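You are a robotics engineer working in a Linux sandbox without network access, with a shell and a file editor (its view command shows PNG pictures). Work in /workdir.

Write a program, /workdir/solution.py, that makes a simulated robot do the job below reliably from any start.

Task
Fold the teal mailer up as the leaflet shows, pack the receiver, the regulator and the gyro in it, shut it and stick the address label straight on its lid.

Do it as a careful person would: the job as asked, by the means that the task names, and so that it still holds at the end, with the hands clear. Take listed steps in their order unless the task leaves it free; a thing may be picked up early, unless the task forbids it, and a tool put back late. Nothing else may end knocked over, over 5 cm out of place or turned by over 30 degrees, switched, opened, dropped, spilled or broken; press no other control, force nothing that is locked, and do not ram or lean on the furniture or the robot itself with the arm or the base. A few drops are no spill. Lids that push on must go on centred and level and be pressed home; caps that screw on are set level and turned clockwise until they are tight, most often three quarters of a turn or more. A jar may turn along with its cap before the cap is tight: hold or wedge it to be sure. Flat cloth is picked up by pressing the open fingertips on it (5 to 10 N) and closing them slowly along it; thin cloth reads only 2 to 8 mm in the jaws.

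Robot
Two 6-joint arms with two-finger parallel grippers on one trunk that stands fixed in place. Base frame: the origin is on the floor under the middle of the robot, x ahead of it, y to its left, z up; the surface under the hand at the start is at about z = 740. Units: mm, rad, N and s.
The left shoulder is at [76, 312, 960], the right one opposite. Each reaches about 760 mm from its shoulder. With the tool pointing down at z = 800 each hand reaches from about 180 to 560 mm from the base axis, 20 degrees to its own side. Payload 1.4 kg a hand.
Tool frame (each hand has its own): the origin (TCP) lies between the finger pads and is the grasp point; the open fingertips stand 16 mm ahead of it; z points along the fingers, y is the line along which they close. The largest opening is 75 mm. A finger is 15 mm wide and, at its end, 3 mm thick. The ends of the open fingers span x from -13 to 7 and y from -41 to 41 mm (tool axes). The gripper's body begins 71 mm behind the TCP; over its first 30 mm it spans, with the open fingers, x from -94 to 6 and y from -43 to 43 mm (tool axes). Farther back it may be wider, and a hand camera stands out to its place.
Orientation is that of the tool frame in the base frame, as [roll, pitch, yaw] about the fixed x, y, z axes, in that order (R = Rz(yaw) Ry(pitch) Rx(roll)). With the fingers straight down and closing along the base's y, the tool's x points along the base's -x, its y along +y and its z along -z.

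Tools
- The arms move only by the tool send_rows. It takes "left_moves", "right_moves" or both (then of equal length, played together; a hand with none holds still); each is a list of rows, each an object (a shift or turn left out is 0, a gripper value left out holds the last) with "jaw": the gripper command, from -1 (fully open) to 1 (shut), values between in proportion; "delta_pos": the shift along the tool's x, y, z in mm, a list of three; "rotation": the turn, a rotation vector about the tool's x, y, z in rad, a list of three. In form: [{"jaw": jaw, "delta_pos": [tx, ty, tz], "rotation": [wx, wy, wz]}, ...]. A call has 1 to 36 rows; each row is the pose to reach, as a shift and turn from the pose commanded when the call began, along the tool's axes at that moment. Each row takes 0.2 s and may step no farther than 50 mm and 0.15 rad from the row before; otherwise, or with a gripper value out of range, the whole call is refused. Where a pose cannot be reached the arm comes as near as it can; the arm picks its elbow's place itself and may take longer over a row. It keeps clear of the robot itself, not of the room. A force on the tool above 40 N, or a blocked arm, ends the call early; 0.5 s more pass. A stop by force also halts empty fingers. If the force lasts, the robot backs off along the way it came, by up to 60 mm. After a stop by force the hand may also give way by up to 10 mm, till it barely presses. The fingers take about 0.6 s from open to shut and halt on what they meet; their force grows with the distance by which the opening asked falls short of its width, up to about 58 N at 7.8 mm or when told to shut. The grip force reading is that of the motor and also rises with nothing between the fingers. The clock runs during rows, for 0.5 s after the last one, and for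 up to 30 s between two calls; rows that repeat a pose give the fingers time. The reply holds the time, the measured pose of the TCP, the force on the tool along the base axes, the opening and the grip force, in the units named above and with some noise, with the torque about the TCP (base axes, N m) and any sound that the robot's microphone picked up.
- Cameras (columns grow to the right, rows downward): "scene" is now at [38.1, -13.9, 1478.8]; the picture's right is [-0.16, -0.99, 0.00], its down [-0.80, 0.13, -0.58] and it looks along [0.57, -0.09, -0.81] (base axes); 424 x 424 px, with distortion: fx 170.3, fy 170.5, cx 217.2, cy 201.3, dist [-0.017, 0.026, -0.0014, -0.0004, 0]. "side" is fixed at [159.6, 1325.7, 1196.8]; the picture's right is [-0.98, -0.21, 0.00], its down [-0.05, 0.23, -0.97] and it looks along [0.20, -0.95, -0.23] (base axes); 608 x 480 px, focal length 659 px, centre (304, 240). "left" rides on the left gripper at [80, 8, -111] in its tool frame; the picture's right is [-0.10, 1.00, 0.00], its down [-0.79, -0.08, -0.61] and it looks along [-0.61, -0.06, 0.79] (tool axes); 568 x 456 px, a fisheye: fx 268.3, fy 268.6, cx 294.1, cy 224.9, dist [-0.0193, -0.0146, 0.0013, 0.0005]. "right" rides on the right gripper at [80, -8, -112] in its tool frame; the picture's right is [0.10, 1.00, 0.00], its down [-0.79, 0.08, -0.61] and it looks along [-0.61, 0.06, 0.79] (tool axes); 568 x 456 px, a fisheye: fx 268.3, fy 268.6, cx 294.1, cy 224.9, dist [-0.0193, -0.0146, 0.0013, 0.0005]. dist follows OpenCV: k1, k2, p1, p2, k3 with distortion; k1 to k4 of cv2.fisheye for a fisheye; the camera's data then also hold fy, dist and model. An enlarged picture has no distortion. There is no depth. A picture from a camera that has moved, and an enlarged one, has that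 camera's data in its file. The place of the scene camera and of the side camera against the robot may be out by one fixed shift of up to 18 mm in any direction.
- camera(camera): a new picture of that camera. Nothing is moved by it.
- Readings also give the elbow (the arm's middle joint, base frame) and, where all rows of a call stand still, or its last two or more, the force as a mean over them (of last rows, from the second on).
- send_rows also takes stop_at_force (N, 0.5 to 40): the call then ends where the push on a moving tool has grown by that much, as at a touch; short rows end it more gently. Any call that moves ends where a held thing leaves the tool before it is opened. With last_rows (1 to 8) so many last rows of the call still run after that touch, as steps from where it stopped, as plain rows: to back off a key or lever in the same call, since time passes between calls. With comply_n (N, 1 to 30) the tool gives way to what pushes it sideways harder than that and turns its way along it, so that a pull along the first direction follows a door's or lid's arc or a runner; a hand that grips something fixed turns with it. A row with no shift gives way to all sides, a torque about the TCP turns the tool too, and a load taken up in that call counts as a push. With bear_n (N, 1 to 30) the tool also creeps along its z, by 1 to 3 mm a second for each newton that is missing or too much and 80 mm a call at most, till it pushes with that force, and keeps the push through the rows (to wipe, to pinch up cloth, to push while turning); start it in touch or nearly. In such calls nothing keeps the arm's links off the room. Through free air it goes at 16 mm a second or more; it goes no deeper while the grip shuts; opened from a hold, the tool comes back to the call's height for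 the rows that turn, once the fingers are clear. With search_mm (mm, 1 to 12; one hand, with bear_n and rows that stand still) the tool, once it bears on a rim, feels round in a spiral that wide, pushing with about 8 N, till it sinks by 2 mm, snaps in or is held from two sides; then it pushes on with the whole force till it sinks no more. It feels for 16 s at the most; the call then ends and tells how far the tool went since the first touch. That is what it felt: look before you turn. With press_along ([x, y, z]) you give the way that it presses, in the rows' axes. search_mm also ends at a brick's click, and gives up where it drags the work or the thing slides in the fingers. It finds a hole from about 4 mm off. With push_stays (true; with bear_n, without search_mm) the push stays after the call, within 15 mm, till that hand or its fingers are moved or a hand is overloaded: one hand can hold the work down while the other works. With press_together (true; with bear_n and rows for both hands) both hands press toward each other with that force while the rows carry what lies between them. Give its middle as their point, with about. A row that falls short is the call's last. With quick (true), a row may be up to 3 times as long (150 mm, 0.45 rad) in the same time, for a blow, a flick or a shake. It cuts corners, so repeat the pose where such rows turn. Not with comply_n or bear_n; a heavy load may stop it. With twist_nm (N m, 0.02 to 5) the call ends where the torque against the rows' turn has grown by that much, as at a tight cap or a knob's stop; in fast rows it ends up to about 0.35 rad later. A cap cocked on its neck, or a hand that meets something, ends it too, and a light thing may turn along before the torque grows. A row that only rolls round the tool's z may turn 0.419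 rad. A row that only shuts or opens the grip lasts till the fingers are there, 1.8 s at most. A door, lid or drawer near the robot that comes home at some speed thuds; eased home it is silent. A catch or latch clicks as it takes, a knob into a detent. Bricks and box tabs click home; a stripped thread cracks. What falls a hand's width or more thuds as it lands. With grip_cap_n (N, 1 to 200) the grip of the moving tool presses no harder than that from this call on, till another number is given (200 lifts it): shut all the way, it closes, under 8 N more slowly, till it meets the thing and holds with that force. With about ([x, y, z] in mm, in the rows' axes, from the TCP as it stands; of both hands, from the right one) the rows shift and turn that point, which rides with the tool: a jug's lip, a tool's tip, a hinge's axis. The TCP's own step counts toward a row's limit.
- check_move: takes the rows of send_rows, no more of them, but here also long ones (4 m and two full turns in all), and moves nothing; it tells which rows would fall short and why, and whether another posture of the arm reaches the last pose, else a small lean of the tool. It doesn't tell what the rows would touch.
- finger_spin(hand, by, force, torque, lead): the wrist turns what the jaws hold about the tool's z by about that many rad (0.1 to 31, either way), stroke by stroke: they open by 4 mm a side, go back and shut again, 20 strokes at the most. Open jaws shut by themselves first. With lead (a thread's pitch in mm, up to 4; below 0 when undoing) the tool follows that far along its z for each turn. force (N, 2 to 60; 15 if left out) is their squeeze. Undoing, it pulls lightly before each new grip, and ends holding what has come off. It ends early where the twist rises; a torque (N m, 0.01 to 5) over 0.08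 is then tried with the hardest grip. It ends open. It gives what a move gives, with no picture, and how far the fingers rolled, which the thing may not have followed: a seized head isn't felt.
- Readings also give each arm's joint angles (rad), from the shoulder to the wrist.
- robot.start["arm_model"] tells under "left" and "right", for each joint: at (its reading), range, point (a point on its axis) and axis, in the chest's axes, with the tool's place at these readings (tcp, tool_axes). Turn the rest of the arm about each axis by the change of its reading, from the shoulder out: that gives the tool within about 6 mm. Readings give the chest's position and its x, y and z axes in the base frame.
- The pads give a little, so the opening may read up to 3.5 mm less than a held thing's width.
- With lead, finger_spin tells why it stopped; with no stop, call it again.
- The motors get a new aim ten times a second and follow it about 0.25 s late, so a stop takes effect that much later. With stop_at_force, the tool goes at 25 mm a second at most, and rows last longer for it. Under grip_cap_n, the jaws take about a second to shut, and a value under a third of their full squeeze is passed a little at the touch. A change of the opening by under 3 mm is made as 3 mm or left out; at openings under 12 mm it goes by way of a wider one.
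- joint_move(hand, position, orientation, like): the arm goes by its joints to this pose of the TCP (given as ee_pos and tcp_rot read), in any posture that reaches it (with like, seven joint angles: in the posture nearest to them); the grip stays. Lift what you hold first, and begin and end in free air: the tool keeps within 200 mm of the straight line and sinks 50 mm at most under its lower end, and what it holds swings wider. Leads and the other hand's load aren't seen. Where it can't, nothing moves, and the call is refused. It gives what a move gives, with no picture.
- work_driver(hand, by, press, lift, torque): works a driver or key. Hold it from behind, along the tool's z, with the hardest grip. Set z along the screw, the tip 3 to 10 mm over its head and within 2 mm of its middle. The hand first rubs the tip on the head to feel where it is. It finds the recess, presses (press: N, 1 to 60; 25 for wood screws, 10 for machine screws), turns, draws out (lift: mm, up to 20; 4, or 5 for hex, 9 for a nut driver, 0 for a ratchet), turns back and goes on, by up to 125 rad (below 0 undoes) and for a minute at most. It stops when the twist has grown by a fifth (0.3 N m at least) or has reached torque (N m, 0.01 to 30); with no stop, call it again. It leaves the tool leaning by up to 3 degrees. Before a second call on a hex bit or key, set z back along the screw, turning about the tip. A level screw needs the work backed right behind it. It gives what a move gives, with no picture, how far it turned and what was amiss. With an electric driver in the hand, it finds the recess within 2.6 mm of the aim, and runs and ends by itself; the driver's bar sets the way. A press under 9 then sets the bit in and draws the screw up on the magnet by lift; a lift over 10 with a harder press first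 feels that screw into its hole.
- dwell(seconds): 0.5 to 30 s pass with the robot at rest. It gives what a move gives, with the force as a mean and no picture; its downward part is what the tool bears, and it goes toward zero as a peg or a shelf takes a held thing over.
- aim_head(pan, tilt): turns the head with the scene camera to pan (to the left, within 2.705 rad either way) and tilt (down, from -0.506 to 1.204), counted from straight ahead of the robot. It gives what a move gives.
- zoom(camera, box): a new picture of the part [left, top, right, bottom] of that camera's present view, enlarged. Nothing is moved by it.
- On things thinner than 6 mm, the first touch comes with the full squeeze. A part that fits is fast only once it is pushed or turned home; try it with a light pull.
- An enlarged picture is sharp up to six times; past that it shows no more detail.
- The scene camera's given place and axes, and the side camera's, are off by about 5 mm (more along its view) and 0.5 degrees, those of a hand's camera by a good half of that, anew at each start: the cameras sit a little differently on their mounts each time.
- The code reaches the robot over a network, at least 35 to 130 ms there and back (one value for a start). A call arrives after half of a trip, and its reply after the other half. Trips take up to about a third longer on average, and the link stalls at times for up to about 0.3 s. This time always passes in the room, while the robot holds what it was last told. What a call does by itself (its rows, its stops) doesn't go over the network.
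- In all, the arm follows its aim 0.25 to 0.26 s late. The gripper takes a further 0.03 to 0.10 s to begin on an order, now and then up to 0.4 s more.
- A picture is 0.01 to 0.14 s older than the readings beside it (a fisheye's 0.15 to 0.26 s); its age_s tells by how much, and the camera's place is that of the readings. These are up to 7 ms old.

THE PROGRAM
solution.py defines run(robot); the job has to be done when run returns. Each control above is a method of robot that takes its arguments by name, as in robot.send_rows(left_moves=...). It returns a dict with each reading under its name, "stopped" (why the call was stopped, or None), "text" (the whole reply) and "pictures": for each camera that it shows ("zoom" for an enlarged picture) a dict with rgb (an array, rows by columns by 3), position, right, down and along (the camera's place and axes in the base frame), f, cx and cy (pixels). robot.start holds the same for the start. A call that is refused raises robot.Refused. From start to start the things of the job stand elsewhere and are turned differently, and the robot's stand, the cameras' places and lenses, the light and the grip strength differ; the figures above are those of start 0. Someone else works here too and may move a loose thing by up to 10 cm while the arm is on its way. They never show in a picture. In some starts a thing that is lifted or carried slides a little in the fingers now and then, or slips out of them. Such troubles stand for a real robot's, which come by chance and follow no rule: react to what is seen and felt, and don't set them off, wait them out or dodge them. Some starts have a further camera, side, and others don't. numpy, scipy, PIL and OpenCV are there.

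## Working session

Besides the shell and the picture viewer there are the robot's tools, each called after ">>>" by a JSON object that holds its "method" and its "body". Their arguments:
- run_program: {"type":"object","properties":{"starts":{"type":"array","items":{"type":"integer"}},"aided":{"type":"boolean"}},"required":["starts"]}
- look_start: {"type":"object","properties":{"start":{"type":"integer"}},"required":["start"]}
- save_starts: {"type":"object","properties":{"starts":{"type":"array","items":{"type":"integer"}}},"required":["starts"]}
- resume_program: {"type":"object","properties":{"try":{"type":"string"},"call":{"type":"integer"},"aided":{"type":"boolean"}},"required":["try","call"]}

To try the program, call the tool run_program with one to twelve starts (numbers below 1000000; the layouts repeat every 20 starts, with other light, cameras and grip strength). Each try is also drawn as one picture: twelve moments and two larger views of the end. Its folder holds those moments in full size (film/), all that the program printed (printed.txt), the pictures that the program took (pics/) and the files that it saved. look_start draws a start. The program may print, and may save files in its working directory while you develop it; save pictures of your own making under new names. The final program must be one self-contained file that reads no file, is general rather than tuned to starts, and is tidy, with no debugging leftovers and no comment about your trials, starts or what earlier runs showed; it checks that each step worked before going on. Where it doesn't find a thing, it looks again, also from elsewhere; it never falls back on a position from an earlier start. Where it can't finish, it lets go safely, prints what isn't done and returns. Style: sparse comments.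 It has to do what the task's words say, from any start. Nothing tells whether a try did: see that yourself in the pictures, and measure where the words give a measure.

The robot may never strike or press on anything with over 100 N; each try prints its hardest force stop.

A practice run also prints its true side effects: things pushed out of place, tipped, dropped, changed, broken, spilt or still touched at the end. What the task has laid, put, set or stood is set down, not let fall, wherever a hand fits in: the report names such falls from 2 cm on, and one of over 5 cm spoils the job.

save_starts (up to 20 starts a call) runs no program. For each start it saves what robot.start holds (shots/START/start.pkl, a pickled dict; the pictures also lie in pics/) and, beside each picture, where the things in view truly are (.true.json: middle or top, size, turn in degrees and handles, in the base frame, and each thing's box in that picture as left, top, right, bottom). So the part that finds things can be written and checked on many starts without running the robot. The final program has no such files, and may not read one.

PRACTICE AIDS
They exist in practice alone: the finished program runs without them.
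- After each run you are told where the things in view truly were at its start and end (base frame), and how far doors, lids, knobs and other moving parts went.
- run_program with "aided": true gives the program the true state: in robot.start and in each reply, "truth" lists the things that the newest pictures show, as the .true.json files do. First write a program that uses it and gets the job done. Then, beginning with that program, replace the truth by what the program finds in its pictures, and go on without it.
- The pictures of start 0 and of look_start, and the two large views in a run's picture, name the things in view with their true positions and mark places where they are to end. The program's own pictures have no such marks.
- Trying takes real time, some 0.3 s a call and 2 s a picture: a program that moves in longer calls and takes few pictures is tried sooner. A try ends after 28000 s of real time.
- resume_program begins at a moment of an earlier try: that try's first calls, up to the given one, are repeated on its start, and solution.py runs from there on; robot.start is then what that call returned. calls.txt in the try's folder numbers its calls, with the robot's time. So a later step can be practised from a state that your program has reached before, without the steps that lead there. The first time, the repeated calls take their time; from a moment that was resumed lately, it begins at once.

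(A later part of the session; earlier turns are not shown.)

```bash
cd /workdir && cat dev/sight.py dev/poses.py dev/eyes.py
```

```text
# ---------------------------------------------------------------- sight
# A solid is a list of prisms, each two matching rings of points. Tints are log(R/G), log(B/G).

TINTS = {'table': (0.19, -0.33), 'grey': (0, 0), 'teal': (-0.62, 0), 'green': (-0.48, -0.45),
         'blue': (-0.26, 0.38), 'yellow': (0.17, -1.2), 'white': (9, 9)}
INKS = {'teal': (-1, 0.6, 0.4), 'green': (-0.5, 1, -0.5), 'blue': (-0.7, -0.3, 1), 'yellow': (0.5, 0.5, -1), 'white': (0, 0, 0.6)}
KIND = {name: k for k, name in enumerate(TINTS)}
BEHIND = {'teal': ('table',), 'white': ('table', 'teal', 'grey')}


def sort_colours(cam, pale=None):
    """Gives each pixel one of the kinds, with the table as the measure of cast and brightness. One kind may be pale from glare."""
    cam['soft'] = cv2.GaussianBlur(cam['rgb'].astype(np.float32), (0, 0), 0.7)
    level = np.log(cam['soft'] + 4)
    tint = level[..., ::2] - level[..., 1:2]
    wood = (np.linalg.norm(tint - TINTS['table'], axis=-1) < 0.16) & (level[..., 1] > 4)
    light = np.median(level[wood][:, 1]) if wood.sum() > 500 else 5.0
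    if wood.sum() > 500:
        tint = tint - np.median(tint[wood], 0) + TINTS['table']
    kinds = np.argmin([np.min([((tint - V(*t) * k) ** 2).sum(-1) for k in (1, 0.55)[:1 + (name == pale)]], 0) for name, t in TINTS.items()], 0)
    kinds[level[..., 1] < light - 1.9] = KIND['grey']
    kinds[(kinds == KIND['grey']) & (level[..., 1] > light - 0.3)] = KIND['white']
    cam['kinds'] = kinds
    return cam


def sample(image, u, order=0, outside=-1):
    return map_coordinates(image, [u[..., 1] - 0.5, u[..., 0] - 0.5], order=order, cval=outside)


def prism(outline, height, step=5):
    corners = np.array(outline, float)
    ring = [a + (b - a) * t for a, b in zip(corners, np.roll(corners, -1, 0))
            for n in [max(int(np.linalg.norm(b - a) / step), 1)] for t in np.r_[0.001, np.arange(0.5, n) / n, 0.999]]
    return np.array([np.c_[ring, [z] * len(ring)] for z in (0, height)])


def block(length, width, height):
    return prism(V((-1, -1), (1, -1), (1, 1), (-1, 1)) * (length / 2, width / 2), height, 3)


def paint(shape, rings):
    mask = np.zeros(shape, np.uint8)
    for ring in rings:
        cv2.fillPoly(mask, [np.round((np.clip(ring, -2000, 3000) - 0.5) * 16).astype(np.int32)], 1, shift=4)
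    return mask


def silhouette(cam, solid):
    """The solid's points on its outline in a picture: their numbers, pixels and outward normals."""
    pixels = [project(cam, p) for p in solid]
    mask = paint(cam['kinds'].shape, [ring for p in pixels for ring in p])
    found, first = [], 0
    for u in pixels:
        along = np.roll(u[0], -1, 0) - np.roll(u[0], 1, 0)
        n = along[:, ::-1] * (1, -1) / (np.linalg.norm(along, axis=1, keepdims=True) + 1e-9)
        n *= np.sign((n * np.linalg.norm(along, axis=1, keepdims=True) * u[0]).sum())
        k = np.arange(len(n))
        ring = (u * n).sum(-1).argmax(0)
        found.append((first + ring * len(n) + k, u[ring, k], n))
        first += 2 * len(n)
    k, u, n = (np.concatenate(c) for c in zip(*found))
    free = (sample(mask, u + 1.6 * n, 0, 1) == 0) & (sample(mask, u + 4 * n, 0, 1) == 0)
    return k[free], u[free], n[free]


def fit(cam, colour, model, spread, reach):
    """Moves model(x) till its outline lies on the edges of that colour, seeking them within reach (pixels).
    Gives x, its covariance, the number of points that agree and their share among those in sight."""
    spread = np.array(spread, float)
    ink = cam['soft'] @ np.float32(INKS[colour])
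    behind = [KIND[k] for k in BEHIND.get(colour, ('table', 'white', 'teal', 'grey'))]
    points = lambda x: np.vstack([p.reshape(-1, 3) for p in model(x)])
    x = np.zeros(len(spread))
    for r in np.maximum(reach * V(1, 1, 0.8, 0.6, 0.4, 0.25, 0.15, 0.1, 0), 2.5):
        k, u, n = silhouette(cam, model(x))
        s = np.arange(-r - 3, r + 3.01, 0.5)
        line = u[:, None] + s[:, None] * n[:, None]
        kinds, shade = sample(cam['kinds'], line), sample(ink, line, 1)
        fall = (shade[:, 4:-8] - shade[:, 8:-4]) * (kinds[:, :-12] == KIND[colour]) * np.isin(kinds[:, 12:], behind)
        fall = fall * (1 - 0.4 * np.abs(s[6:-6]) / r)
        gap, seen = s[6:-6][fall.argmax(1)], fall.max(1, initial=0) > 4
        J = np.stack([((project(cam, points(x + e)[k]) - u) * n).sum(1) * 100 for e in np.diag(spread / 100)], 1)
        step = np.zeros(len(x))
        for _ in range(6):
            weight = seen / ((r / 3) ** 2 + (gap - J @ step) ** 2)
            A = J.T @ (J * weight[:, None]) + np.eye(len(x))
            step = np.linalg.solve(A, J.T @ (weight * gap) - x / spread)
        x = x + step * spread
    agree = (seen & (np.abs(gap - J @ step) < 1.6)).sum()
    clash = ((kinds[:, 0] == KIND['table']) | (kinds[:, -1] == KIND[colour])).sum()
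    return x, np.linalg.inv(A) * np.outer(spread, spread), agree, agree / (agree + clash + 1e-9)


def search(cam, colour, solid, centre, reach, turns, grain=3.0):
    """The shift and turn about a point that lay a solid best over that colour, within reach (mm)."""
    def shadow(P):
        d = P - cam['p']
        return (cam['p'] + d * (centre[2] - cam['p'][2]) / np.minimum(d[..., 2:], -1) - centre)[..., :2] / grain
    half = int(max(np.linalg.norm(shadow(p), axis=-1).max() for p in solid) + 6)
    wide = half + int(reach / grain)
    grid = np.stack(np.meshgrid(*[np.arange(-wide, wide) + 0.5] * 2, 0), -1)[:, :, 0] * grain + centre
    kinds = sample(cam['kinds'], project(cam, grid))
    against = [KIND[k] for k in BEHIND.get(colour, ('table', 'white', 'teal'))]
    votes = (kinds == KIND[colour]).astype(np.float32) - np.isin(kinds, against)
    best = (-np.inf,)
    for a in np.radians(turns):
        mask = paint((2 * half, 2 * half), [half + ring for p in solid for ring in shadow(centre + (p - centre) @ rz(a).T)])
        rim = cv2.dilate(mask, np.ones((9, 9), np.uint8)) - mask
        _, score, _, where = cv2.minMaxLoc(cv2.matchTemplate(votes, mask - np.float32(rim), cv2.TM_CCORR))
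        best = max(best, (score / (mask.sum() + rim.sum()), *((V(*where) + half - wide) * grain), a))
    return V(*best[1:3], 0), best[3], best[0]


CARDS = {name: prism(panel[3], CARD) for name, panel in PANELS.items()}


def mailer(O, M, angles):
    return [CARDS[name] @ (M @ R).T + (O + M @ t) for name, (R, t) in fold(angles).items()]


# ---------------------------------------------------------------- the job
# Steps are written for the right hand at work and the left one holding; s = -1 mirrors them.

SHUT, OPEN = 1.0, -1.0
UP = V(0, 0, 1)
FREE = (0, 0, 0)
BACK = 88
TAG = {1: '+', -1: '-'}
WALLS = {s: {name + tag: 90 for name in ('front ear', 'back ear', 'outer', 'top', 'inner')} for s, tag in TAG.items()}
# colour, size and place along the mailer
PARTS = {'receiver': ('green', (56, 34, 16), 0), 'regulator': ('blue', (52, 32, 18), -48), 'gyro': ('yellow', (42, 30, 16), 48)}
LABEL, LABEL_Z, ON_LID = block(85, 70, 0.2), TABLE + 75, V(0, -3, 65)
UPRIGHT = range(-140, -39, 5)
PEEL = V((-1, 0, 7), (-3, -1, 14), (-6, -2, 24), (-10, -4, 38), (-10, -15, 60))


def finger_edges():
    back = np.arange(0, 72, 2.0)
    slope, thick = np.interp(back, (0, 48, 59, 69), (-6, -48, -60, -94)), np.interp(back, (0, 28, 76), (3, 7, 25))
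    return np.vstack([np.stack([x + 0 * back, y, -back], 1) for x in (slope, 6.5) for y in (thick, 0 * back)])


FINGER = finger_edges()


def jaw_for(width):
    return 1 - width / 37.5


def at(p=None, R=None, jaw=None, F=None):
    return p, R, jaw, F


def lean(x, y, heading):
    """Fingers down and leaning toward x and y, the camera on the side given in degrees."""
    return ori((x, y, -1), (cosd(heading), sind(heading), 0))


SQUARE = rz(-np.pi / 2)
PRY, PIN, HOLD, DRAG = lean(-0.09, 0.2, -90), lean(0.45, 0.35, -142), lean(0.35, 0, 188), lean(-0.6, 0.25, -15)
ASIDE = V(230, -40, 170), lean(-0.3, 0.2, -60)
BESIDE = V(195, -5, 100), lean(-1.6, 0.3, -105)
ASTRIDE, DAB = lean(-0.05, 0.58, -90), lean(0.6, -0.1, 180)
PINCH = V(-56, -58.3, 38), lean(0.75, 0.05, 180)


def mirrored(point):
    p, R, jaw, F = point
    flip = V(-1, 1, 1)
    return (None if p is None else flip * p, None if R is None else flip[:, None] * R * V(1, -1, 1), jaw, None if F is None else flip * F)


def corner(R, way):
    """From the middle of the shut fingertips to their corner that lies farthest this way."""
    return R @ (np.tanh(8 * (R.T @ V(*way))) * V(6.5, 3, 0))


def blend(x, keys, values):
    return V(*[np.interp(x, keys, column) for column in np.transpose(values)])


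def behind(panel, point, angles, R, force=0.0):
    """The shut fingers just touching a panel's outer face, their tips at this point of it."""
    Q, t = fold(angles)[panel]
    P = np.vstack([FINGER, FINGER * V(1, -1, 1)]) @ R.T @ Q + V(*point, 0)
    outline = np.array(PANELS[panel][3], np.float32)
    depth = max(z for x, y, z in P if cv2.pointPolygonTest(outline, (x, y), True) > -1)
    return at(Q @ V(*point, -depth) + t, R, SHUT, force * Q[:, 2])


def on_label(heading, dip, twist, lift=0):
    """The hand that pinches the label's near corner, in the label's frame. At lift = 1 only the far corner is down."""
    A, B = rx(-np.radians(dip)), ry(-np.radians(twist))
    sheet = ry(-np.radians(twist + 8) * lift) @ (V(52.5, 0, 0) + rx(-np.radians(dip + 2) * lift) @ V(0, -45, 0))
    tip = V(-42.5, 35, 0) + sheet + B @ (V(21, 0, 0) + A @ V(0, -12, 0))
    return tip, B @ A @ rz(np.radians(heading)) @ ori((0, 1, 0), (-1, 0, 0))


class Stuck(Exception):
    pass


def need(done, trouble):
    if not done:
        raise Stuck(trouble)


VIEWS = [((140, -30, 190), (0, 0.6, -125)), ((140, 100, 190), (-1.6, 0.2, -160)), ((140, 40, 150), (-1.6, 0.6, -90)),
         ((80, 40, 150), (-1.6, 0.6, 15)), ((80, 100, 120), (-1, -0.15, 15)), ((140, 100, 45), (0, 0.2, -55)),
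         ((140, -30, 45), (0, -0.15, -55)), ((110, 30, 45), (-0.3, 0.55, -90))]


class Eyes(Motion):
    """Keeps track of the mailer (O, M, angles) and moves the hands in its frame."""

    def __init__(self, robot):
        super().__init__(robot)
        self.O, self.M, self.angles = V(400, 0, TABLE), SQUARE, {}
        self.head, self.scene, self.mount = np.zeros(6), None, {}
        for h, arm in self.arm.items():
            cam, (p, R) = camera_of(robot.start['pictures'][h]), arm.read
            self.mount[h] = R.T @ (cam['p'] - p), R.T @ cam['R']

    def hands(self, s):
        return HANDS[::s]

    def world(self, s, point):
        p, R, jaw, F = (*point, None, None, None)[:4]
        M = self.M * V(s, 1, 1)
        return (None if p is None else self.O + M @ V(*p), None if R is None else M @ R * V(1, s, 1), jaw,
                None if F is None else M @ V(*F))

    def go(self, s, work=None, hold=None, speed=180.0, rate=0.65, **extra):
        paths = {h: [self.world(s, w) for w in (way if isinstance(way, list) else [way])]
                 for h, way in zip(self.hands(s), (work, hold)) if way is not None}
        return self.unhindered(self.move(paths, speed, rate, **extra))

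    def fly(self, s, work=None, hold=None):
        return self.unhindered(self.travel({h: self.world(s, w)[:3] for h, w in zip(self.hands(s), (work, hold)) if w is not None}))

    def unhindered(self, done):
        stop = self.reply['stopped']
        need(not stop or 'left the tool' in stop, 'a hand ran into something')
        return done

    def pair(self, spot, p, R):
        """Both hands go to mirrored poses about a spot on the table."""
        self.travel({h: (spot + SQUARE @ (V(s, 1, 1) * p), SQUARE * V(s, 1, 1) @ R * V(1, s, 1), SHUT) for h, s in SIGN.items()})

    def park(self):
        self.pair(V(400, 0, TABLE), (400, -170, 210), lean(0, 0, -125))

    def tip(self, s, k=0):
        """Where the working (k = 0) or the holding hand's fingertips are meant to be."""
        return V(s, 1, 1) * (self.M.T @ (self.aim(self.hands(s)[k])[0] - self.O))

    def felt(self, s, k=0):
        """Where they are."""
        return V(s, 1, 1) * (self.M.T @ (self.pose(self.hands(s)[k])[0] - self.O))

    def pinches(self, s, k=0):
        return 1.2 < self.width(self.hands(s)[k]) < 8

    def wait(self, seconds):
        self.call('dwell', seconds=seconds)

    def hand_view(self, h):
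        cam = camera_of(self.call('camera', camera=h)['pictures'][h])
        p, R = self.arm[h].eye(self.arm[h].q)
        return sort_colours({**cam, 'p': p + R @ self.mount[h][0], 'R': R @ self.mount[h][1]})

    def scene_view(self, centre=None, half=None):
        """The head's whole picture, or an enlarged one of the place around a point."""
        if centre is None:
            cam = camera_of(self.call('camera', camera='scene')['pictures']['scene'])
            self.scene = {**cam, 'rgb': None, 'size': cam['rgb'].shape[1::-1]}
        else:
            half = min(half * self.scene['f'] / np.linalg.norm(centre - self.scene['p']), min(self.scene['size']) / 2 - 1)
            u = np.clip(project(self.scene, centre), half, V(*self.scene['size']) - half)
            cam = camera_of(self.call('zoom', camera='scene', box=[*(u - half).tolist(), *(u + half).tolist()])['pictures']['zoom'])
        return sort_colours({**cam, 'p': cam['p'] + self.head[:3], 'R': turn(self.head[3:]) @ cam['R']})

    def fit_flat(self, cam):
        O, M = self.O, self.M
        x, _, agree, share = fit(cam, 'teal', lambda x: mailer(O + V(*x[:2], 0), rz(x[2]) @ M, {}), (15, 15, 0.1), 14)
        return (O + V(*x[:2], 0), rz(x[2]) @ M) if agree > 100 and share > 0.8 else None

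    def find_blank(self):
        cam = self.scene_view()
        self.O, self.M = V(380, 0, TABLE), SQUARE
        shift, spin, _ = search(cam, 'teal', mailer(self.O, self.M, {}), self.O, 280, range(-180, 180, 4), 5)
        self.O, self.M = self.O + shift, rz(spin) @ self.M
        cam = self.scene_view(self.O + 80 * self.M[:, 1], 330)
        found = self.fit_flat(cam)
        if found:
            self.O, self.M = found
            return cam

    def gauge(self, h, first):
        """Where a hand stands against the flat blank, by its camera, and how sure that is."""
        cam, arm, blank = self.hand_view(h), self.arm[h], mailer(self.O, self.M, {})
        p, R = arm.eye(arm.q)
        x, doubt, agree, share = fit(cam, 'teal', lambda x: [p + x[:3] + (P - p) @ turn(x[3:]).T for P in blank],
                                     [12] * 3 + [0.06] * 3, 36 if first else 24)
        if not (agree > 100 and share > 0.8): print(h, x[:3], np.degrees(x[3:]), agree, round(share, 2), np.sqrt(np.diag(doubt))[:3])  #D
        if agree > 100 and share > 0.8:
            back = self.M.T @ turn(-x[3:])
            weight = np.linalg.cholesky(np.linalg.inv(doubt + np.diag([0.7 ** 2] * 3 + [0.003 ** 2] * 3))).T
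            return h, arm.q, self.M.T @ (p - self.O) - back @ x[:3], back @ R, weight

    def adjust(self, views, O, M):
        """Fits both arms' errors and the blank's place to all that the hands saw. Gives the worst misfit."""
        spread = np.r_[Arm.SPREAD, Arm.SPREAD, 15, 15, 0.03]
        cals = lambda x: dict(zip(HANDS, x[:36].reshape(2, 18) + Arm.USUAL))

        def misfit(x):
            out, cal, origin, axes = [x / spread], cals(x), O + V(*x[36:38], 0), rz(x[38]) @ M
            for h, q, p, R, weight in views:
                at_p, at_R = self.arm[h].eye(q, cal[h])
                out.append(weight @ np.r_[origin + axes @ p - at_p, turn_of(axes @ R @ at_R.T)])
            return np.concatenate(out)
        best = least_squares(misfit, np.zeros(39), x_scale=spread, max_nfev=5)
        for h, cal in cals(best.x).items():
            self.arm[h].cal = cal
        self.O, self.M = O + V(*best.x[36:38], 0), rz(best.x[38]) @ M
        return np.abs(best.fun[39:]).max()

    def calibrate(self):
        """Learns the true places of both hands and of the head's camera from the flat blank."""
        self.head = np.zeros(6)
        self.park()
        overview = self.find_blank()
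        if not overview:
            return False
        O, M, views = self.O, self.M, []
        spot = V(np.clip(O[0] + 50, 340, 420), np.clip(O[1], -45, 45), TABLE)
        for k, (p, R) in enumerate(VIEWS):
            self.pair(spot, p, lean(*R))
            self.wait(0.5)
            views += filter(None, [self.gauge(h, k < 2) for h in HANDS])
            worst = self.adjust(views, O, M)
        if worst > 5 or min(sum(v[0] == h for v in views) for h in HANDS) < len(VIEWS) - 2:
            return False
        blank, eye = mailer(self.O, self.M, {}), overview['p']
        x, _, agree, share = fit(overview, 'teal', lambda x: [eye + (P - eye - x[:3]) @ turn(x[3:]) for P in blank], [10] * 3 + [0.01] * 3, 26)
        self.head = x
        print('head', x[:3], np.degrees(x[3:]), agree, share, 'worst', worst)  #D
        return agree > 100 and share > 0.8

    def locate(self, *creases):
        """Finds the mailer anew, with the angles of these creases, and tells how far it had moved."""
        def model(x):
            return mailer(O + V(*x[:2], 0), rz(x[2]) @ M, {**self.angles, **angles(x)})

        def angles(x):
            return {name: self.angles.get(name, 0) + a for name, a in zip(creases, x[3:])}
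        for look in ('near', 'wide', *HANDS):
            O, M = self.O, self.M
            if look == 'wide':
                shift, spin, _ = search(self.scene_view(O, 420), 'teal', mailer(O, M, self.angles), O, 130, range(-45, 46, 3), 4)
                O, M = O + shift, rz(spin) @ M
            cam = self.hand_view(look) if look in HANDS else self.scene_view(O + M @ V(0, 70, 30), 290)
            x, _, agree, share = fit(cam, 'teal', model, (10, 10, 0.06, *[10] * len(creases)), 18)
            print('  locate', look, x[:2], np.degrees(x[2]).round(1), {k: round(a) for k, a in angles(x).items()}, agree, round(share, 2))  #D
            if agree > 50 and share > 0.72:
                O, M = O + V(*x[:2], 0), rz(x[2]) @ M
                moved = np.linalg.norm(O - self.O) + 200 * np.linalg.norm(turn_of(M @ self.M.T))
                self.O, self.M, self.angles = O, M, {**self.angles, **angles(x)}
                return moved
        raise Stuck('the mailer is not in sight')

    def survey(self):
        """Notes which parts of the table other things take up."""
        cam = self.scene_view(V(400, 0, TABLE), 540)
        self.edge = min(P[..., 0].min() for P in mailer(self.O, self.M, {}))
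        grid = np.stack(np.meshgrid(np.arange(self.edge + 10, 800, 5), np.arange(-520, 520, 5), TABLE), -1)[:, :, 0]
        taken = ~np.isin(sample(cam['kinds'], project(cam, grid)), (KIND['table'], KIND['teal']))
        self.taken = grid[cv2.morphologyEx(np.uint8(taken), cv2.MORPH_OPEN, np.ones((3, 3), np.uint8)) > 0]

    def make_room(self):
        """Notes the free table's bounds to the right and left, and where the mailer can be folded and shut."""
        x, y, _ = self.taken.T
        beside, ahead = y[np.abs(x - 400) < 80], x[(np.abs(y - self.O[1]) < 90) & (x > self.O[0])]
        self.right, self.left = beside[beside < self.O[1] - 80].max(initial=-480), beside[beside > self.O[1] + 80].min(initial=480)
        self.depth = np.clip(ahead.min(initial=800) - 215, 370, 400)
        self.berth = V(370, max(0, self.right + 300))
        print('corridor', self.right, self.left, self.depth)  #D

    def ease(self, s, work=(), hold=()):
        return [self.arm[h].ease(*self.world(s, w)[:2]) for h, way in zip(self.hands(s), (work, hold)) for w in way]
```

```bash
cd /workdir && cat dev/devlib.py dev/e.py dev/x.py dev/x1.py; ./o 109 | tail -30; diff <(sed -n '/def raise_side/,/def seat/p' dev/steps_104.py) <(sed -n '/def raise_side/,/def seat/p' dev/steps.py); grep -n "def raise_side" dev/steps_104.py
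```

```text
import pickle, base64
np.set_printoptions(precision=1, suppress=True, linewidth=200)
SHORT = {'front wall':'F','back wall':'B','lid':'L','right outer wall':'Ro','right wall top':'Rt','right inner wall':'Ri','left outer wall':'Lo','left wall top':'Lt','left inner wall':'Li','right front ear':'Rfe','left front ear':'Lfe','right back ear':'Rbe','left back ear':'Lbe','right lid wing':'Rw','left lid wing':'Lw','tuck flap':'T'}
class Base(Eyes):
    def __init__(s, robot):
        s.log = []; s.T = {}; s.n = 0
        (Motion if STATE else Eyes).__init__(s, robot)
        if STATE:
            st = pickle.loads(base64.b64decode(STATE))
            for h in HANDS: s.arm[h].__dict__.update(st['arm'][h])
            s.__dict__.update(st['vars'])
    def mark(s):
        pickle.dump(dict(arm={h: s.arm[h].__dict__ for h in HANDS}, vars={k: v for k, v in s.__dict__.items() if k not in ('log', 'robot', 'arm', 'reply')}), open(f'state{s.n}.pkl', 'wb')); print('MARK', s.n)
    def note(s, r):
        for t in r.get('truth', []): s.T[t['name'].replace('teal mailer ', '')] = t
        return super().note(r)
    def call(s, name, **k):
        r = super().call(name, **k); s.n += 1; s.log.append((name, k, r))
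        e = ' | '.join(l for l in r['text'].split('\n') if not l.startswith(('left_', 'right_', 'clock', 'chest', 'head', 'left joints allow', 'right joints allow', 'stops so far')))
        if e and name not in ('zoom', 'camera'): print(f'[{s.n}]  !', e[:250])
        return r
    def frame(s):
        m = s.T['teal mailer']; s.O = V(m['centre'][0], m['centre'][1], 740); s.M = rz(np.radians(m['yaw']))
    def st(s, sd, tag='', both=False, only=False):
        tr = {t['name'].replace('teal mailer ', ''): t for t in s.reply.get('truth', [])}
        m = tr.get('teal mailer'); S = V(sd,1,1); I = lambda v: ','.join(f'{x:.0f}' for x in np.round(v)+0.)
        mm = '' if m is None else f"box {I(s.M.T@(V(*m['centre'])-s.O))} {m['yaw']-np.degrees(np.arctan2(s.M[1,0], s.M[0,0])):.0f}" + (f" t{m['tilt']}" if m['tilt'] else '')
        o = ''
        for h in HANDS[::sd][:1+both-only]:
            o += f" {h[0]} {I(S*(s.M.T@(s.pose(h)[0]-s.O)))} d {I(S*(s.M.T@(s.aim(h)[0]-s.pose(h)[0])))} F {I(S*(s.M.T@V(*s.reply[h+'_force'])))}" + (f" w{s.width(h):.0f}" if s.width(h) > 1 else '')
        print(f'[{s.n}]', tag, o, mm, ' '.join(f"{SHORT.get(n, n)}={t['now']:.0f}" for n, t in tr.items() if 'now' in t and abs(t['now']) > 1.5))
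    def lk(s, cam, P, half): return s.scene_view(s.O+s.M@V(*P), half)
    def see(s, sd, tag): s.lk('scene', (0, 70, 30), 290); s.st(sd, tag)
    def lab(s, sd, tag):
        s.lk('scene', (0, 0, 70), 110); t = s.T['address label']; m = s.T['teal mailer']; s.st(sd, tag, True)
        print('   label', rz(-np.radians(m['yaw']))@(V(*t['centre'])-m['centre']), t['yaw']-m['yaw'], t['tilt'], t['foot_top_z'])
    def cam(s, c): return s.call('camera', camera=c)
    def save(s): s.mark(); pickle.dump(s.log, open('log.pkl', 'wb'))
def run(robot):
    import sys
    out, sys.stdout = sys.stdout, open('out.txt', 'w', buffering=1)
    b = Job(robot)
    try:
        for k, (name, step) in enumerate(b.plan()):
            if k >= getattr(b, 'first', 0):
                print('STAGE', k); step(); print('clock', b.reply['clock']); b.first = k + 1; b.mark()
    except Exception as e:
        import traceback; traceback.print_exc(file=sys.stdout); print(k, repr(e), file=out)
        if isinstance(e, Stuck): b.withdraw()
    b.save(); sys.stdout.close(); sys.stdout = out
def run(robot):
    import sys
    b = Job(robot)
    try:
        todo(b)
    except Exception as e:
        import traceback; traceback.print_exc(file=sys.stdout)
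    b.save()
def todo(b):
    import sys; sys.stdout=open('out.txt','w',buffering=1)
    s=-1 if 'outer-' not in b.angles else 1
    b.clicks=0; b.st(s,'start',True); b.raise_side(s); print(b.roll_side(s), b.seat(s))
[108] start  l 156,-35,84 d 1,0,0 F 0,2,-2 r -56,-62,36 d 3,-2,2 F -1,-1,17 w2 box -3,1,2 0 F=86 Lfe=97 Lbe=84
[110] under  l 218,-6,4 d -1,2,4 F 2,1,0 r -58,-59,89 d 2,0,1 F 0,0,-2 w2 box 0,-6,27 0 t26 F=62 Lbe=84 Lfe=97 Rbe=-8
[111] down  l 215,-2,9 d -2,-2,0 F 4,-1,-1 r -61,-64,36 d 5,5,2 F -2,-2,19 w2 box 1,-3,1 0 Li=4 Lt=4 Lo=6 Rbe=-8 B=76 Lbe=84
[112] half  l 215,-1,28 d -1,-3,-1 F 1,1,-3 box -4,-2,2 0 Li=8 Lt=8 Lo=11 Lbe=84 Rbe=-8 Lfe=97
[113] half  l 207,-1,47 d 0,-3,-1 F 3,1,-2 box -4,-2,2 0 Li=8 Lt=9 Lo=19 Lbe=84 Lfe=97 Rbe=-8
[114] half  l 197,-1,64 d 0,-3,-1 F 2,-1,-1 box -4,-2,2 0 Li=9 Lt=10 Lo=27 Lbe=84 Lfe=97 Rbe=-8
[115] half  l 184,-1,80 d 0,-3,-2 F 1,-1,-2 box -4,-2,2 0 Li=9 Lt=10 Lo=36 Lbe=84 Lfe=97
[116] raised  l 88,-1,91 d -3,-3,0 F 3,-2,1 r -57,-62,36 d 5,5,2 F -1,-3,19 w2 box -4,-2,1 0 Li=9 Lt=12 Lo=91 Lfe=97 Lbe=91
[117] open  l 119,-4,85 d 5,-3,-4 F 1,2,0 w66 box -4,-2,2 0 Li=5 Lt=14 Lfe=98
[118] rolling  l 96,-8,76 d 9,2,-1 F 2,1,2 w66 box -4,-2,1 0 Lt=41 Li=12 Lo=91 Lfe=98 Lbe=93
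[119] rolling  l 92,-8,55 d 1,2,5 F 2,-1,5 w66 box -4,-2,1 0 Lt=63 Lo=91 Li=47 Lfe=98 Lbe=98
[120] rolling  l 93,-11,28 d 3,4,4 F -1,-1,3 w66 box -4,-2,1 0 Lfe=97 Lt=52 Lbe=91 B=76
[123] shut  l 91,-5,23 d -1,-5,-3 F -1,-1,1 w8 box -4,-2,2 0 Li=124 Lt=54 B=77
[125] slid  l 91,-9,9 d -1,-1,4 F -1,2,11 w11 box -4,-2,1 0 Li=122 Lt=55 B=80
[127] let go  l 86,-10,77 d 0,2,1 F 1,-2,0 box -4,-2,1 0 Li=77 Lt=33 Lo=51 Lbe=84
[128] pressed  l 69,-12,61 d 17,6,5 F -4,-1,21 box -4,-2,1 0 Li=84 Lt=32 Lo=68 Lbe=128 B=86
True False
MARK 129
2,10c2,19
<         """Lifts the whole side flap, sparing its two outer creases, and pushes it upright."""
<         R = lean(-0.45, 0.55, -90)
<         edge = lambda x, z, F=FREE: at((x + 2, -4, z + 2), R, SHUT, F)
<         self.pry(s, 'outer+', (222, 0, 0), lean(-0.14, 0.25, -90), 40, (6, 2.6), 1.5, 55)
<         self.go(s, [edge(250, 85), edge(245, 9)])
<         self.st(s, 'outside')  #D
<         self.go(s, [edge(205, 10)] + [edge(SIDE + r * cosd(a), r * sind(a), 1.6 * V(-sind(a), 0, cosd(a)))
<                                       for a, r in zip((15, 30, 45, 60, 74, 86, 97), (110, 108, 104, 100, 96, 92, 90))], speed=70)
<         self.st(s, 'raised')  #D
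---
>         """The holding hand lifts the mailer till the fingers get under the side flap's edge.
>         They follow that edge up with the lightest push, which spares the two outer creases."""
>         def push(x, z, a, across=0, along=0):
>             F = across * V(-sind(a), 0, cosd(a)) - along * V(cosd(a), 0, sind(a))
>             return at((x, -4, z), lean(np.interp(a, (35, 60), (-0.7, -0.45)), 0.55, -90), SHUT, F)
>         before = self.felt(s, 1)
>         self.go(s, [push(245, 85, 0), push(240, 8, 0)], [at(F=FREE), at(PINCH[0] + (52 if s < 0 else 33) * UP)], speed=100)
>         self.go(s, push(217, 8, 0), speed=50)
>         self.st(s, 'under', True)  #D
>         self.go(s, [push(self.felt(s)[0] - 5, 9, 14, 0.8, 0.8), at()], [at(PINCH[0], F=(1, 0, 0)), at(F=-15 * UP)], speed=35)
>         self.st(s, 'down', True)  #D
>         self.O = self.O + self.M @ ((self.felt(s, 1) - before) * V(s, 1, 0))
>         for _ in range(4):
>             x, _, z = ry(np.radians(-8)) @ (self.felt(s) + V(6 - SIDE, 0, 20))
>             self.go(s, push(x + SIDE - 6, z - 20, np.degrees(np.arctan2(z, x)), 1, 0.9), speed=50)
>             self.st(s, 'half')  #D
>         self.go(s, [push(SIDE + r * cosd(a) + 2, r * sind(a) + 2, a, 1.6) for a, r in ((52, 105), (62, 101), (74, 96), (86, 92), (97, 90))], speed=70)
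>         self.st(s, 'raised', True)  #D
24a34,35
>             if np.linalg.norm(self.tip(s) - self.felt(s)) > 22:
>                 return False
26a38
>         return True
294:    def raise_side(self, s):
```

```bash
cd /workdir && for s in 2 3 5 6 8 10 11 18 19 13 16 1; do echo "== $s"; W=130 ./o 104 $s | grep -E "\] (open|rolling) " | sed -E 's/ (Lfe|Rfe|Lbe|Rbe|B|F)=-?[0-9]+//g; s/ w66//'; done | head -110
```

```text
== 2
[115] open  l 118,-7,85 d 6,1,-3 F -1,2,0 box 2,0,2 -1 Lo=5 Lt=-2 Li=-2
[116] rolling  l 94,-18,71 d 12,12,4 F 1,0,0 box 2,0,2 -1 Lo=5 Lt=-2 Li=-2
[117] rolling  l 105,-28,41 d -12,22,19 F 1,-1,1 box 2,0,2 -1 Lo=5 Lt=-2 Li=-2
[118] rolling  l 110,-23,19 d -14,16,13 F 0,-1,1 box 2,0,2 -1 Lo=5 Lt=-2 Li=-2
[145] open  l 119,-3,87 d 5,-4,-6 F -1,2,0 box 2,1,2 -2 Li=5 Lt=13
[146] rolling  l 96,-7,75 d 9,1,-1 F 2,-1,3 box 2,1,1 -2 Lt=42 Li=12 Lo=91
[147] rolling  l 92,-8,55 d 1,2,5 F 1,-1,3 box 2,1,2 -2 Li=13
[148] rolling  l 97,-10,28 d -2,4,5 F -1,0,4 box 2,1,1 -2 Lt=96 Li=50
[185] open  r 119,-3,88 d 6,-4,-6 F 0,1,-1 box 2,2,2 -1 Ri=4 Rt=10
[186] rolling  r 96,-6,78 d 9,0,-4 F 3,-1,2 w65 box 2,2,2 -1 t1 Rt=36 Ri=13 Ro=91
[187] rolling  r 92,-7,55 d 2,0,5 F 1,1,2 box 2,2,2 -1 t1 Rt=96 Ro=88 Ri=11
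[188] rolling  r 95,-7,30 d 0,0,3 F -2,0,3 box 2,2,2 -1 Rt=99 Ri=47
== 3
== 5
[127] open  l 118,-4,87 d 6,-3,-6 F 0,1,-1 box 12,-2,2 -3 Li=5 Lt=13
[128] rolling  l 97,-6,77 d 8,0,-3 F 3,-1,2 box 12,-2,1 -3 Lt=37 Li=13
[129] rolling  l 92,-8,56 d 1,2,4 F 1,0,3 box 12,-2,1 -3 Li=12 Lo=88
[130] rolling  l 98,-10,30 d -2,3,3 F 0,-1,3 box 12,-2,2 -3 Lt=98 Li=49
[168] open  r 121,-3,86 d 4,-3,-5 F 0,2,1 box 10,-1,2 -2 Ri=4 Rt=8
[169] rolling  r 97,-7,76 d 8,0,-2 F 2,1,2 box 10,-1,2 -2 t1 Rt=38 Ri=12 Ro=91
[170] rolling  r 92,-7,55 d 1,0,5 F 1,-1,3 box 10,-1,2 -2 t1 Rt=97 Ri=11
[171] rolling  r 95,-7,29 d 0,0,3 F 0,0,4 box 10,-1,2 -2 Rt=99 Ri=49
== 6
[115] open  l 119,-6,86 d 5,-1,-5 F -1,3,0 box -1,2,2 0
[116] rolling  l 92,-17,71 d 14,10,4 F 2,-2,-1 box -1,2,2 0
[117] rolling  l 104,-26,39 d -11,20,20 F 1,-2,1 box -1,2,2 0
[118] rolling  l 110,-20,17 d -14,14,15 F 0,1,1 box -1,2,2 0
[145] open  l 121,-3,85 d 3,-3,-4 F 1,1,0 box -1,2,2 0 Li=4 Lt=12
[146] rolling  l 95,-8,77 d 10,1,-2 F 3,-1,2 box -1,2,1 0 Lt=37 Li=13 Lo=91
[147] rolling  l 91,-8,53 d 2,2,7 F 1,0,2 box -1,2,1 0 Li=12 Lo=87
[148] rolling  l 96,-9,29 d 0,3,3 F -1,0,2 box -1,2,1 0 Lt=96 Li=49
[187] open  r 118,0,88 d 6,-7,-6 F -2,3,-1 box -2,4,2 2 Ri=4 Rt=12
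[188] rolling  r 94,-6,79 d 12,-1,-5 F 3,-1,3 box -2,4,2 2 Rt=38 Ri=12 Ro=91
[189] rolling  r 89,-8,55 d 4,2,5 F 1,0,4 box -2,3,2 1 t1 Ro=88 Ri=12
[190] rolling  r 95,-10,28 d 0,3,5 F -1,1,3 box -2,3,2 1 Rt=98 Ri=51
== 8
[114] open  l 117,-1,87 d 7,-5,-6 F 0,1,1 box -8,10,2 2 Li=5 Lt=12
[115] rolling  l 92,-7,77 d 13,1,-3 F 3,-1,2 box -8,10,1 2 Lt=40 Li=13 Lo=91
[116] rolling  l 87,-8,56 d 6,2,4 F 1,-1,2 box -8,10,1 2 Lt=73 Li=32
[117] rolling  l 97,-9,27 d -1,3,6 F -2,0,2 box -8,10,1 2 Lt=83 Li=68
[152] open  r 121,-3,86 d 3,-3,-5 F 1,0,0 box -11,10,2 3 Ri=4 Rt=9
[153] rolling  r 99,-7,77 d 7,1,-3 F 2,-1,3 box -11,10,2 3 t1 Rt=35 Ri=12 Ro=91
[154] rolling  r 94,-8,55 d -1,2,4 F 1,-1,4 box -11,10,2 2 t1 Rt=96 Ro=88 Ri=12
[155] rolling  r 96,-9,29 d 0,2,3 F -1,1,2 box -11,10,2 2 Rt=99 Ri=49
== 10
[114] open  l 118,-8,85 d 6,2,-4 F -1,2,0 box 3,2,2 -1
[115] rolling  l 92,-19,70 d 13,12,5 F 0,0,0 box 3,2,1 -1
[116] rolling  l 104,-29,40 d -10,23,19 F 1,0,0 box 3,2,2 -1
[117] rolling  l 109,-24,18 d -14,17,14 F 0,-2,2 box 3,2,2 -1
[144] open  l 120,-7,84 d 4,0,-3 F -1,2,0 box 3,2,2 -1
[145] rolling  l 94,-17,72 d 12,11,3 F 1,-1,0 box 3,2,1 -1
[146] rolling  l 103,-28,41 d -10,21,18 F 0,0,1 box 3,2,2 -1
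[147] rolling  l 110,-23,18 d -14,16,14 F 0,0,1 box 3,2,2 -1
[174] open  l 121,-3,87 d 3,-4,-6 F -1,2,1 box 3,2,2 -1 Li=5 Lt=10
[175] rolling  l 97,-7,76 d 8,1,-2 F 2,-1,2 box 3,2,1 -1 Lt=39 Li=12 Lo=91
[176] rolling  l 91,-8,57 d 2,2,3 F 1,0,4 box 3,2,1 -1 Lt=80 Li=21
[177] rolling  l 98,-11,27 d -3,4,6 F -1,0,3 box 3,2,1 -1 Li=60
[212] open  r 118,-3,88 d 6,-4,-6 F 1,1,-2 box 3,3,2 0 Ri=4 Rt=9
[213] rolling  r 94,-7,78 d 11,1,-3 F 3,0,2 box 3,3,2 0 t1 Rt=38 Ri=13 Ro=91
[214] rolling  r 90,-9,53 d 3,3,6 F 1,0,3 box 3,2,2 -1 t1 Ro=88 Ri=12
[215] rolling  r 94,-10,29 d 2,3,4 F -1,0,3 box 3,2,2 -1 t1 Rt=98 Ri=46
== 11
[117] open  l 119,-4,86 d 5,-2,-4 F 0,1,1 box -4,-2,1 -0 Li=5 Lt=13
[118] rolling  l 95,-9,77 d 10,2,-2 F 2,0,4 box -4,-2,1 -0 Lt=41 Li=12 Lo=91
[119] rolling  l 91,-9,55 d 2,3,5 F 1,-1,4 box -4,-2,1 -0 Li=13
[120] rolling  l 96,-10,27 d 0,4,5 F -1,1,2 box -4,-2,1 -0 Li=55
[155] open  r 117,-7,85 d 7,1,-4 F 0,1,-1 box -4,-2,2 1
[156] rolling  r 93,-16,71 d 12,10,3 F 1,-2,0 box -4,-2,2 1
[157] rolling  r 107,-26,39 d -14,19,20 F 2,-1,0 box -4,-2,2 1
[158] rolling  r 112,-20,18 d -16,14,15 F 0,0,1 box -4,-2,2 1
[185] open  r 119,-4,87 d 5,-3,-5 F 0,2,0 box -4,-1,2 1 Ri=4 Rt=13
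[186] rolling  r 96,-8,77 d 10,1,-3 F 1,-1,3 box -4,-2,2 1 Rt=40 Ri=12 Ro=91
[187] rolling  r 93,-8,55 d 0,2,5 F 2,0,4 box -4,-2,2 1 Ro=88 Ri=13
[188] rolling  r 97,-9,28 d -2,3,5 F -1,0,3 box -4,-2,2 1 Rt=98 Ri=50
== 18
[114] open  l 117,-7,84 d 7,1,-3 F -1,1,0 box -9,9,2 1
[115] rolling  l 92,-18,70 d 13,12,4 F 0,-3,2 box -9,9,1 1
[116] rolling  l 104,-28,39 d -11,21,21 F 2,-2,0 box -9,9,2 1
[117] rolling  l 110,-22,18 d -14,16,15 F -1,0,2 box -9,9,2 1
[144] open  l 119,-3,87 d 5,-3,-5 F -1,1,0 box -9,9,2 0 Li=5 Lt=10
[145] rolling  l 93,-8,77 d 12,2,-2 F 3,0,2 box -9,9,1 0 Lt=41 Li=12 Lo=91
[146] rolling  l 89,-9,56 d 4,2,4 F 1,0,4 box -9,9,1 0 Lt=77 Li=26
[147] rolling  l 97,-13,26 d -1,6,7 F -1,1,2 box -9,9,1 0 Li=63
[182] open  r 117,-8,84 d 7,2,-3 F -1,1,0 box -9,9,2 2
[183] rolling  r 94,-18,70 d 12,12,4 F 0,-1,0 box -9,9,2 2
[184] rolling  r 107,-27,39 d -14,21,20 F 2,-1,0 box -9,9,2 2
[185] rolling  r 112,-22,18 d -17,16,15 F 0,-1,1 box -9,9,2 2
[212] open  r 119,-4,85 d 5,-2,-4 F -1,2,0 box -10,9,2 2 Ri=4 Rt=11
[213] rolling  r 96,-8,76 d 9,2,-2 F 3,0,2 box -10,9,2 2 Rt=37 Ri=12 Ro=91
[214] rolling  r 93,-9,54 d 0,3,5 F 1,-2,4 box -10,9,2 2 Ro=88 Ri=13
[215] rolling  r 96,-10,28 d -1,3,4 F -1,1,2 box -10,8,2 2 Rt=98 Ri=51
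== 19
[122] open  l 121,-4,85 d 3,-3,-4 F 0,2,0 box 6,0,2 -1 Li=4 Lt=9
[123] rolling  l 98,-7,74 d 8,1,0 F 2,0,2 box 6,0,2 -1 Lt=41 Li=12 Lo=91
[124] rolling  l 93,-7,55 d 0,1,4 F 1,0,4 box 6,0,1 -1 Li=14
[125] rolling  l 96,-10,28 d 0,3,5 F -1,0,2 box 6,0,1 -1 Li=54
[161] open  r 118,-3,88 d 6,-4,-7 F -1,3,0 box 5,2,2 -0 t1 Ri=5 Rt=10
[162] rolling  r 94,-7,77 d 11,1,-2 F 4,-1,2 box 5,2,2 -0 t1 Rt=39 Ri=13 Ro=91
[163] rolling  r 91,-7,54 d 3,1,6 F 2,0,3 box 5,2,2 -0 t1 Ro=88 Ri=12
[164] rolling  r 94,-7,28 d 1,1,5 F -1,0,3 box 5,2,2 -0 Rt=98 Ri=48
== 13
[114] open  l 118,-10,84 d 6,3,-3 F -1,1,-1 box -3,7,2 0
[115] rolling  l 93,-20,68 d 13,14,7 F 0,-1,0 box -3,7,2 0
[116] rolling  l 103,-28,41 d -10,22,19 F 1,-2,0 box -3,7,2 0
[117] rolling  l 109,-24,18 d -13,18,14 F -1,1,1 box -3,7,2 0
[144] open  l 118,-7,83 d 6,1,-1 F 0,1,-1 box -4,7,2 0
[145] rolling  l 94,-17,70 d 12,11,5 F 1,-1,0 box -4,7,2 0
[146] rolling  l 103,-26,40 d -10,20,20 F 0,0,0 box -4,7,2 0
[147] rolling  l 110,-22,18 d -14,16,14 F 0,-1,0 box -4,7,2 0
```

```bash
cd /workdir && for r in 106 107 108; do ./o $r | grep -E "\] (raised|open|rolling|shut) " ; echo; done; ls runs/109_start1 runs/109_start1/film
```

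```text
[113] raised  l 79,-2,94 d 6,-2,-3 F 1,-2,1 r -56,-62,36 d 4,3,2 F -2,-1,18 w2 box -3,-1,1 0 Li=8 Lt=31 F=87 Lo=88 Lfe=97
[114] open  l 118,-4,86 d 6,-3,-4 F -1,2,0 w66 box -3,-1,1 0 Lt=29 Li=7 F=87 Lo=84 Lfe=97 Lbe=88
[115] rolling  l 92,-10,76 d 13,4,-2 F 1,-1,3 w66 box -3,-1,1 0 Lt=42 Li=12 Lo=91 Lfe=97 Lbe=92
[116] rolling  l 90,-11,53 d 3,5,7 F -1,2,3 w66 box -3,-1,1 0 Lt=69 Li=43 Lfe=97 Lbe=93
[117] rolling  l 96,-12,27 d 0,5,6 F 0,0,3 w66 box -3,-1,1 0 Lfe=93 Lo=88 Lt=63
[120] shut  l 90,-5,24 d 0,-5,-4 F 0,-1,3 w9 box -3,-1,2 0 Li=120 Lt=59 B=80

[114] raised  l 83,-3,91 d 1,-1,0 F 3,-1,2 r -57,-62,36 d 7,4,2 F -2,-2,20 w2 box -3,-2,1 0 Li=5 Lt=24 Lo=91 Lfe=97 Lbe=92
[115] open  l 121,-6,84 d 3,0,-3 F 0,2,0 w66 box -3,-2,2 0 Li=4 Lt=20 Lo=88 Lfe=97
[116] rolling  l 95,-11,76 d 10,5,-1 F 3,-1,2 w66 box -3,-2,1 0 Lt=42 Li=12 Lo=91 Lfe=97 Lbe=93
[117] rolling  l 91,-11,53 d 2,5,7 F 1,-2,3 w66 box -3,-2,1 0 Lt=64 Li=47 Lfe=97 Lbe=97
[118] rolling  l 94,-10,27 d 2,4,5 F -1,0,4 w66 box -3,-2,1 0 Lfe=96 Lt=54 Lbe=91 B=77
[121] shut  l 91,-6,22 d -1,-4,-2 F -2,-1,2 w8 box -3,-2,2 0 Li=124 Lt=55 B=78

[181] raised  r 85,-2,93 d 0,-2,-2 F 4,-2,2 l -59,-62,34 d 4,6,4 F 1,1,16 w2 box -9,9,2 1 Ri=8 Rt=10 Ro=91 Rfe=99
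[182] open  r 118,-4,84 d 6,-2,-3 F 0,3,-1 w66 box -9,9,2 1 Ri=4 Rt=8 Rfe=99
[183] rolling  r 97,-7,75 d 8,1,-1 F 3,0,1 w66 box -9,9,2 1 Rt=38 Ri=12 Ro=91 Rfe=99 Rbe=98
[184] rolling  r 92,-9,54 d 1,2,6 F 0,0,3 w66 box -9,9,2 1 Rt=96 Rfe=98 Ri=12 Rbe=98
[185] rolling  r 97,-11,26 d -1,4,6 F -2,-1,3 w66 box -9,9,2 1 Rt=98 Ri=53
[188] shut  r 88,-5,23 d 2,-5,-3 F -1,-1,2 w9 box -9,9,2 1 Ri=106 Rt=74

runs/109_start1:
calls.txt
film
film.png
log.pkl
out.txt
printed.txt
solution.py
state129.pkl

runs/109_start1/film:
00_235s.png
01_235s.png
02_248s.png
03_248s.png
04_248s.png
05_262s.png
06_262s.png
07_279s.png
08_279s.png
09_279s.png
10_282s.png
11_282s.png
```

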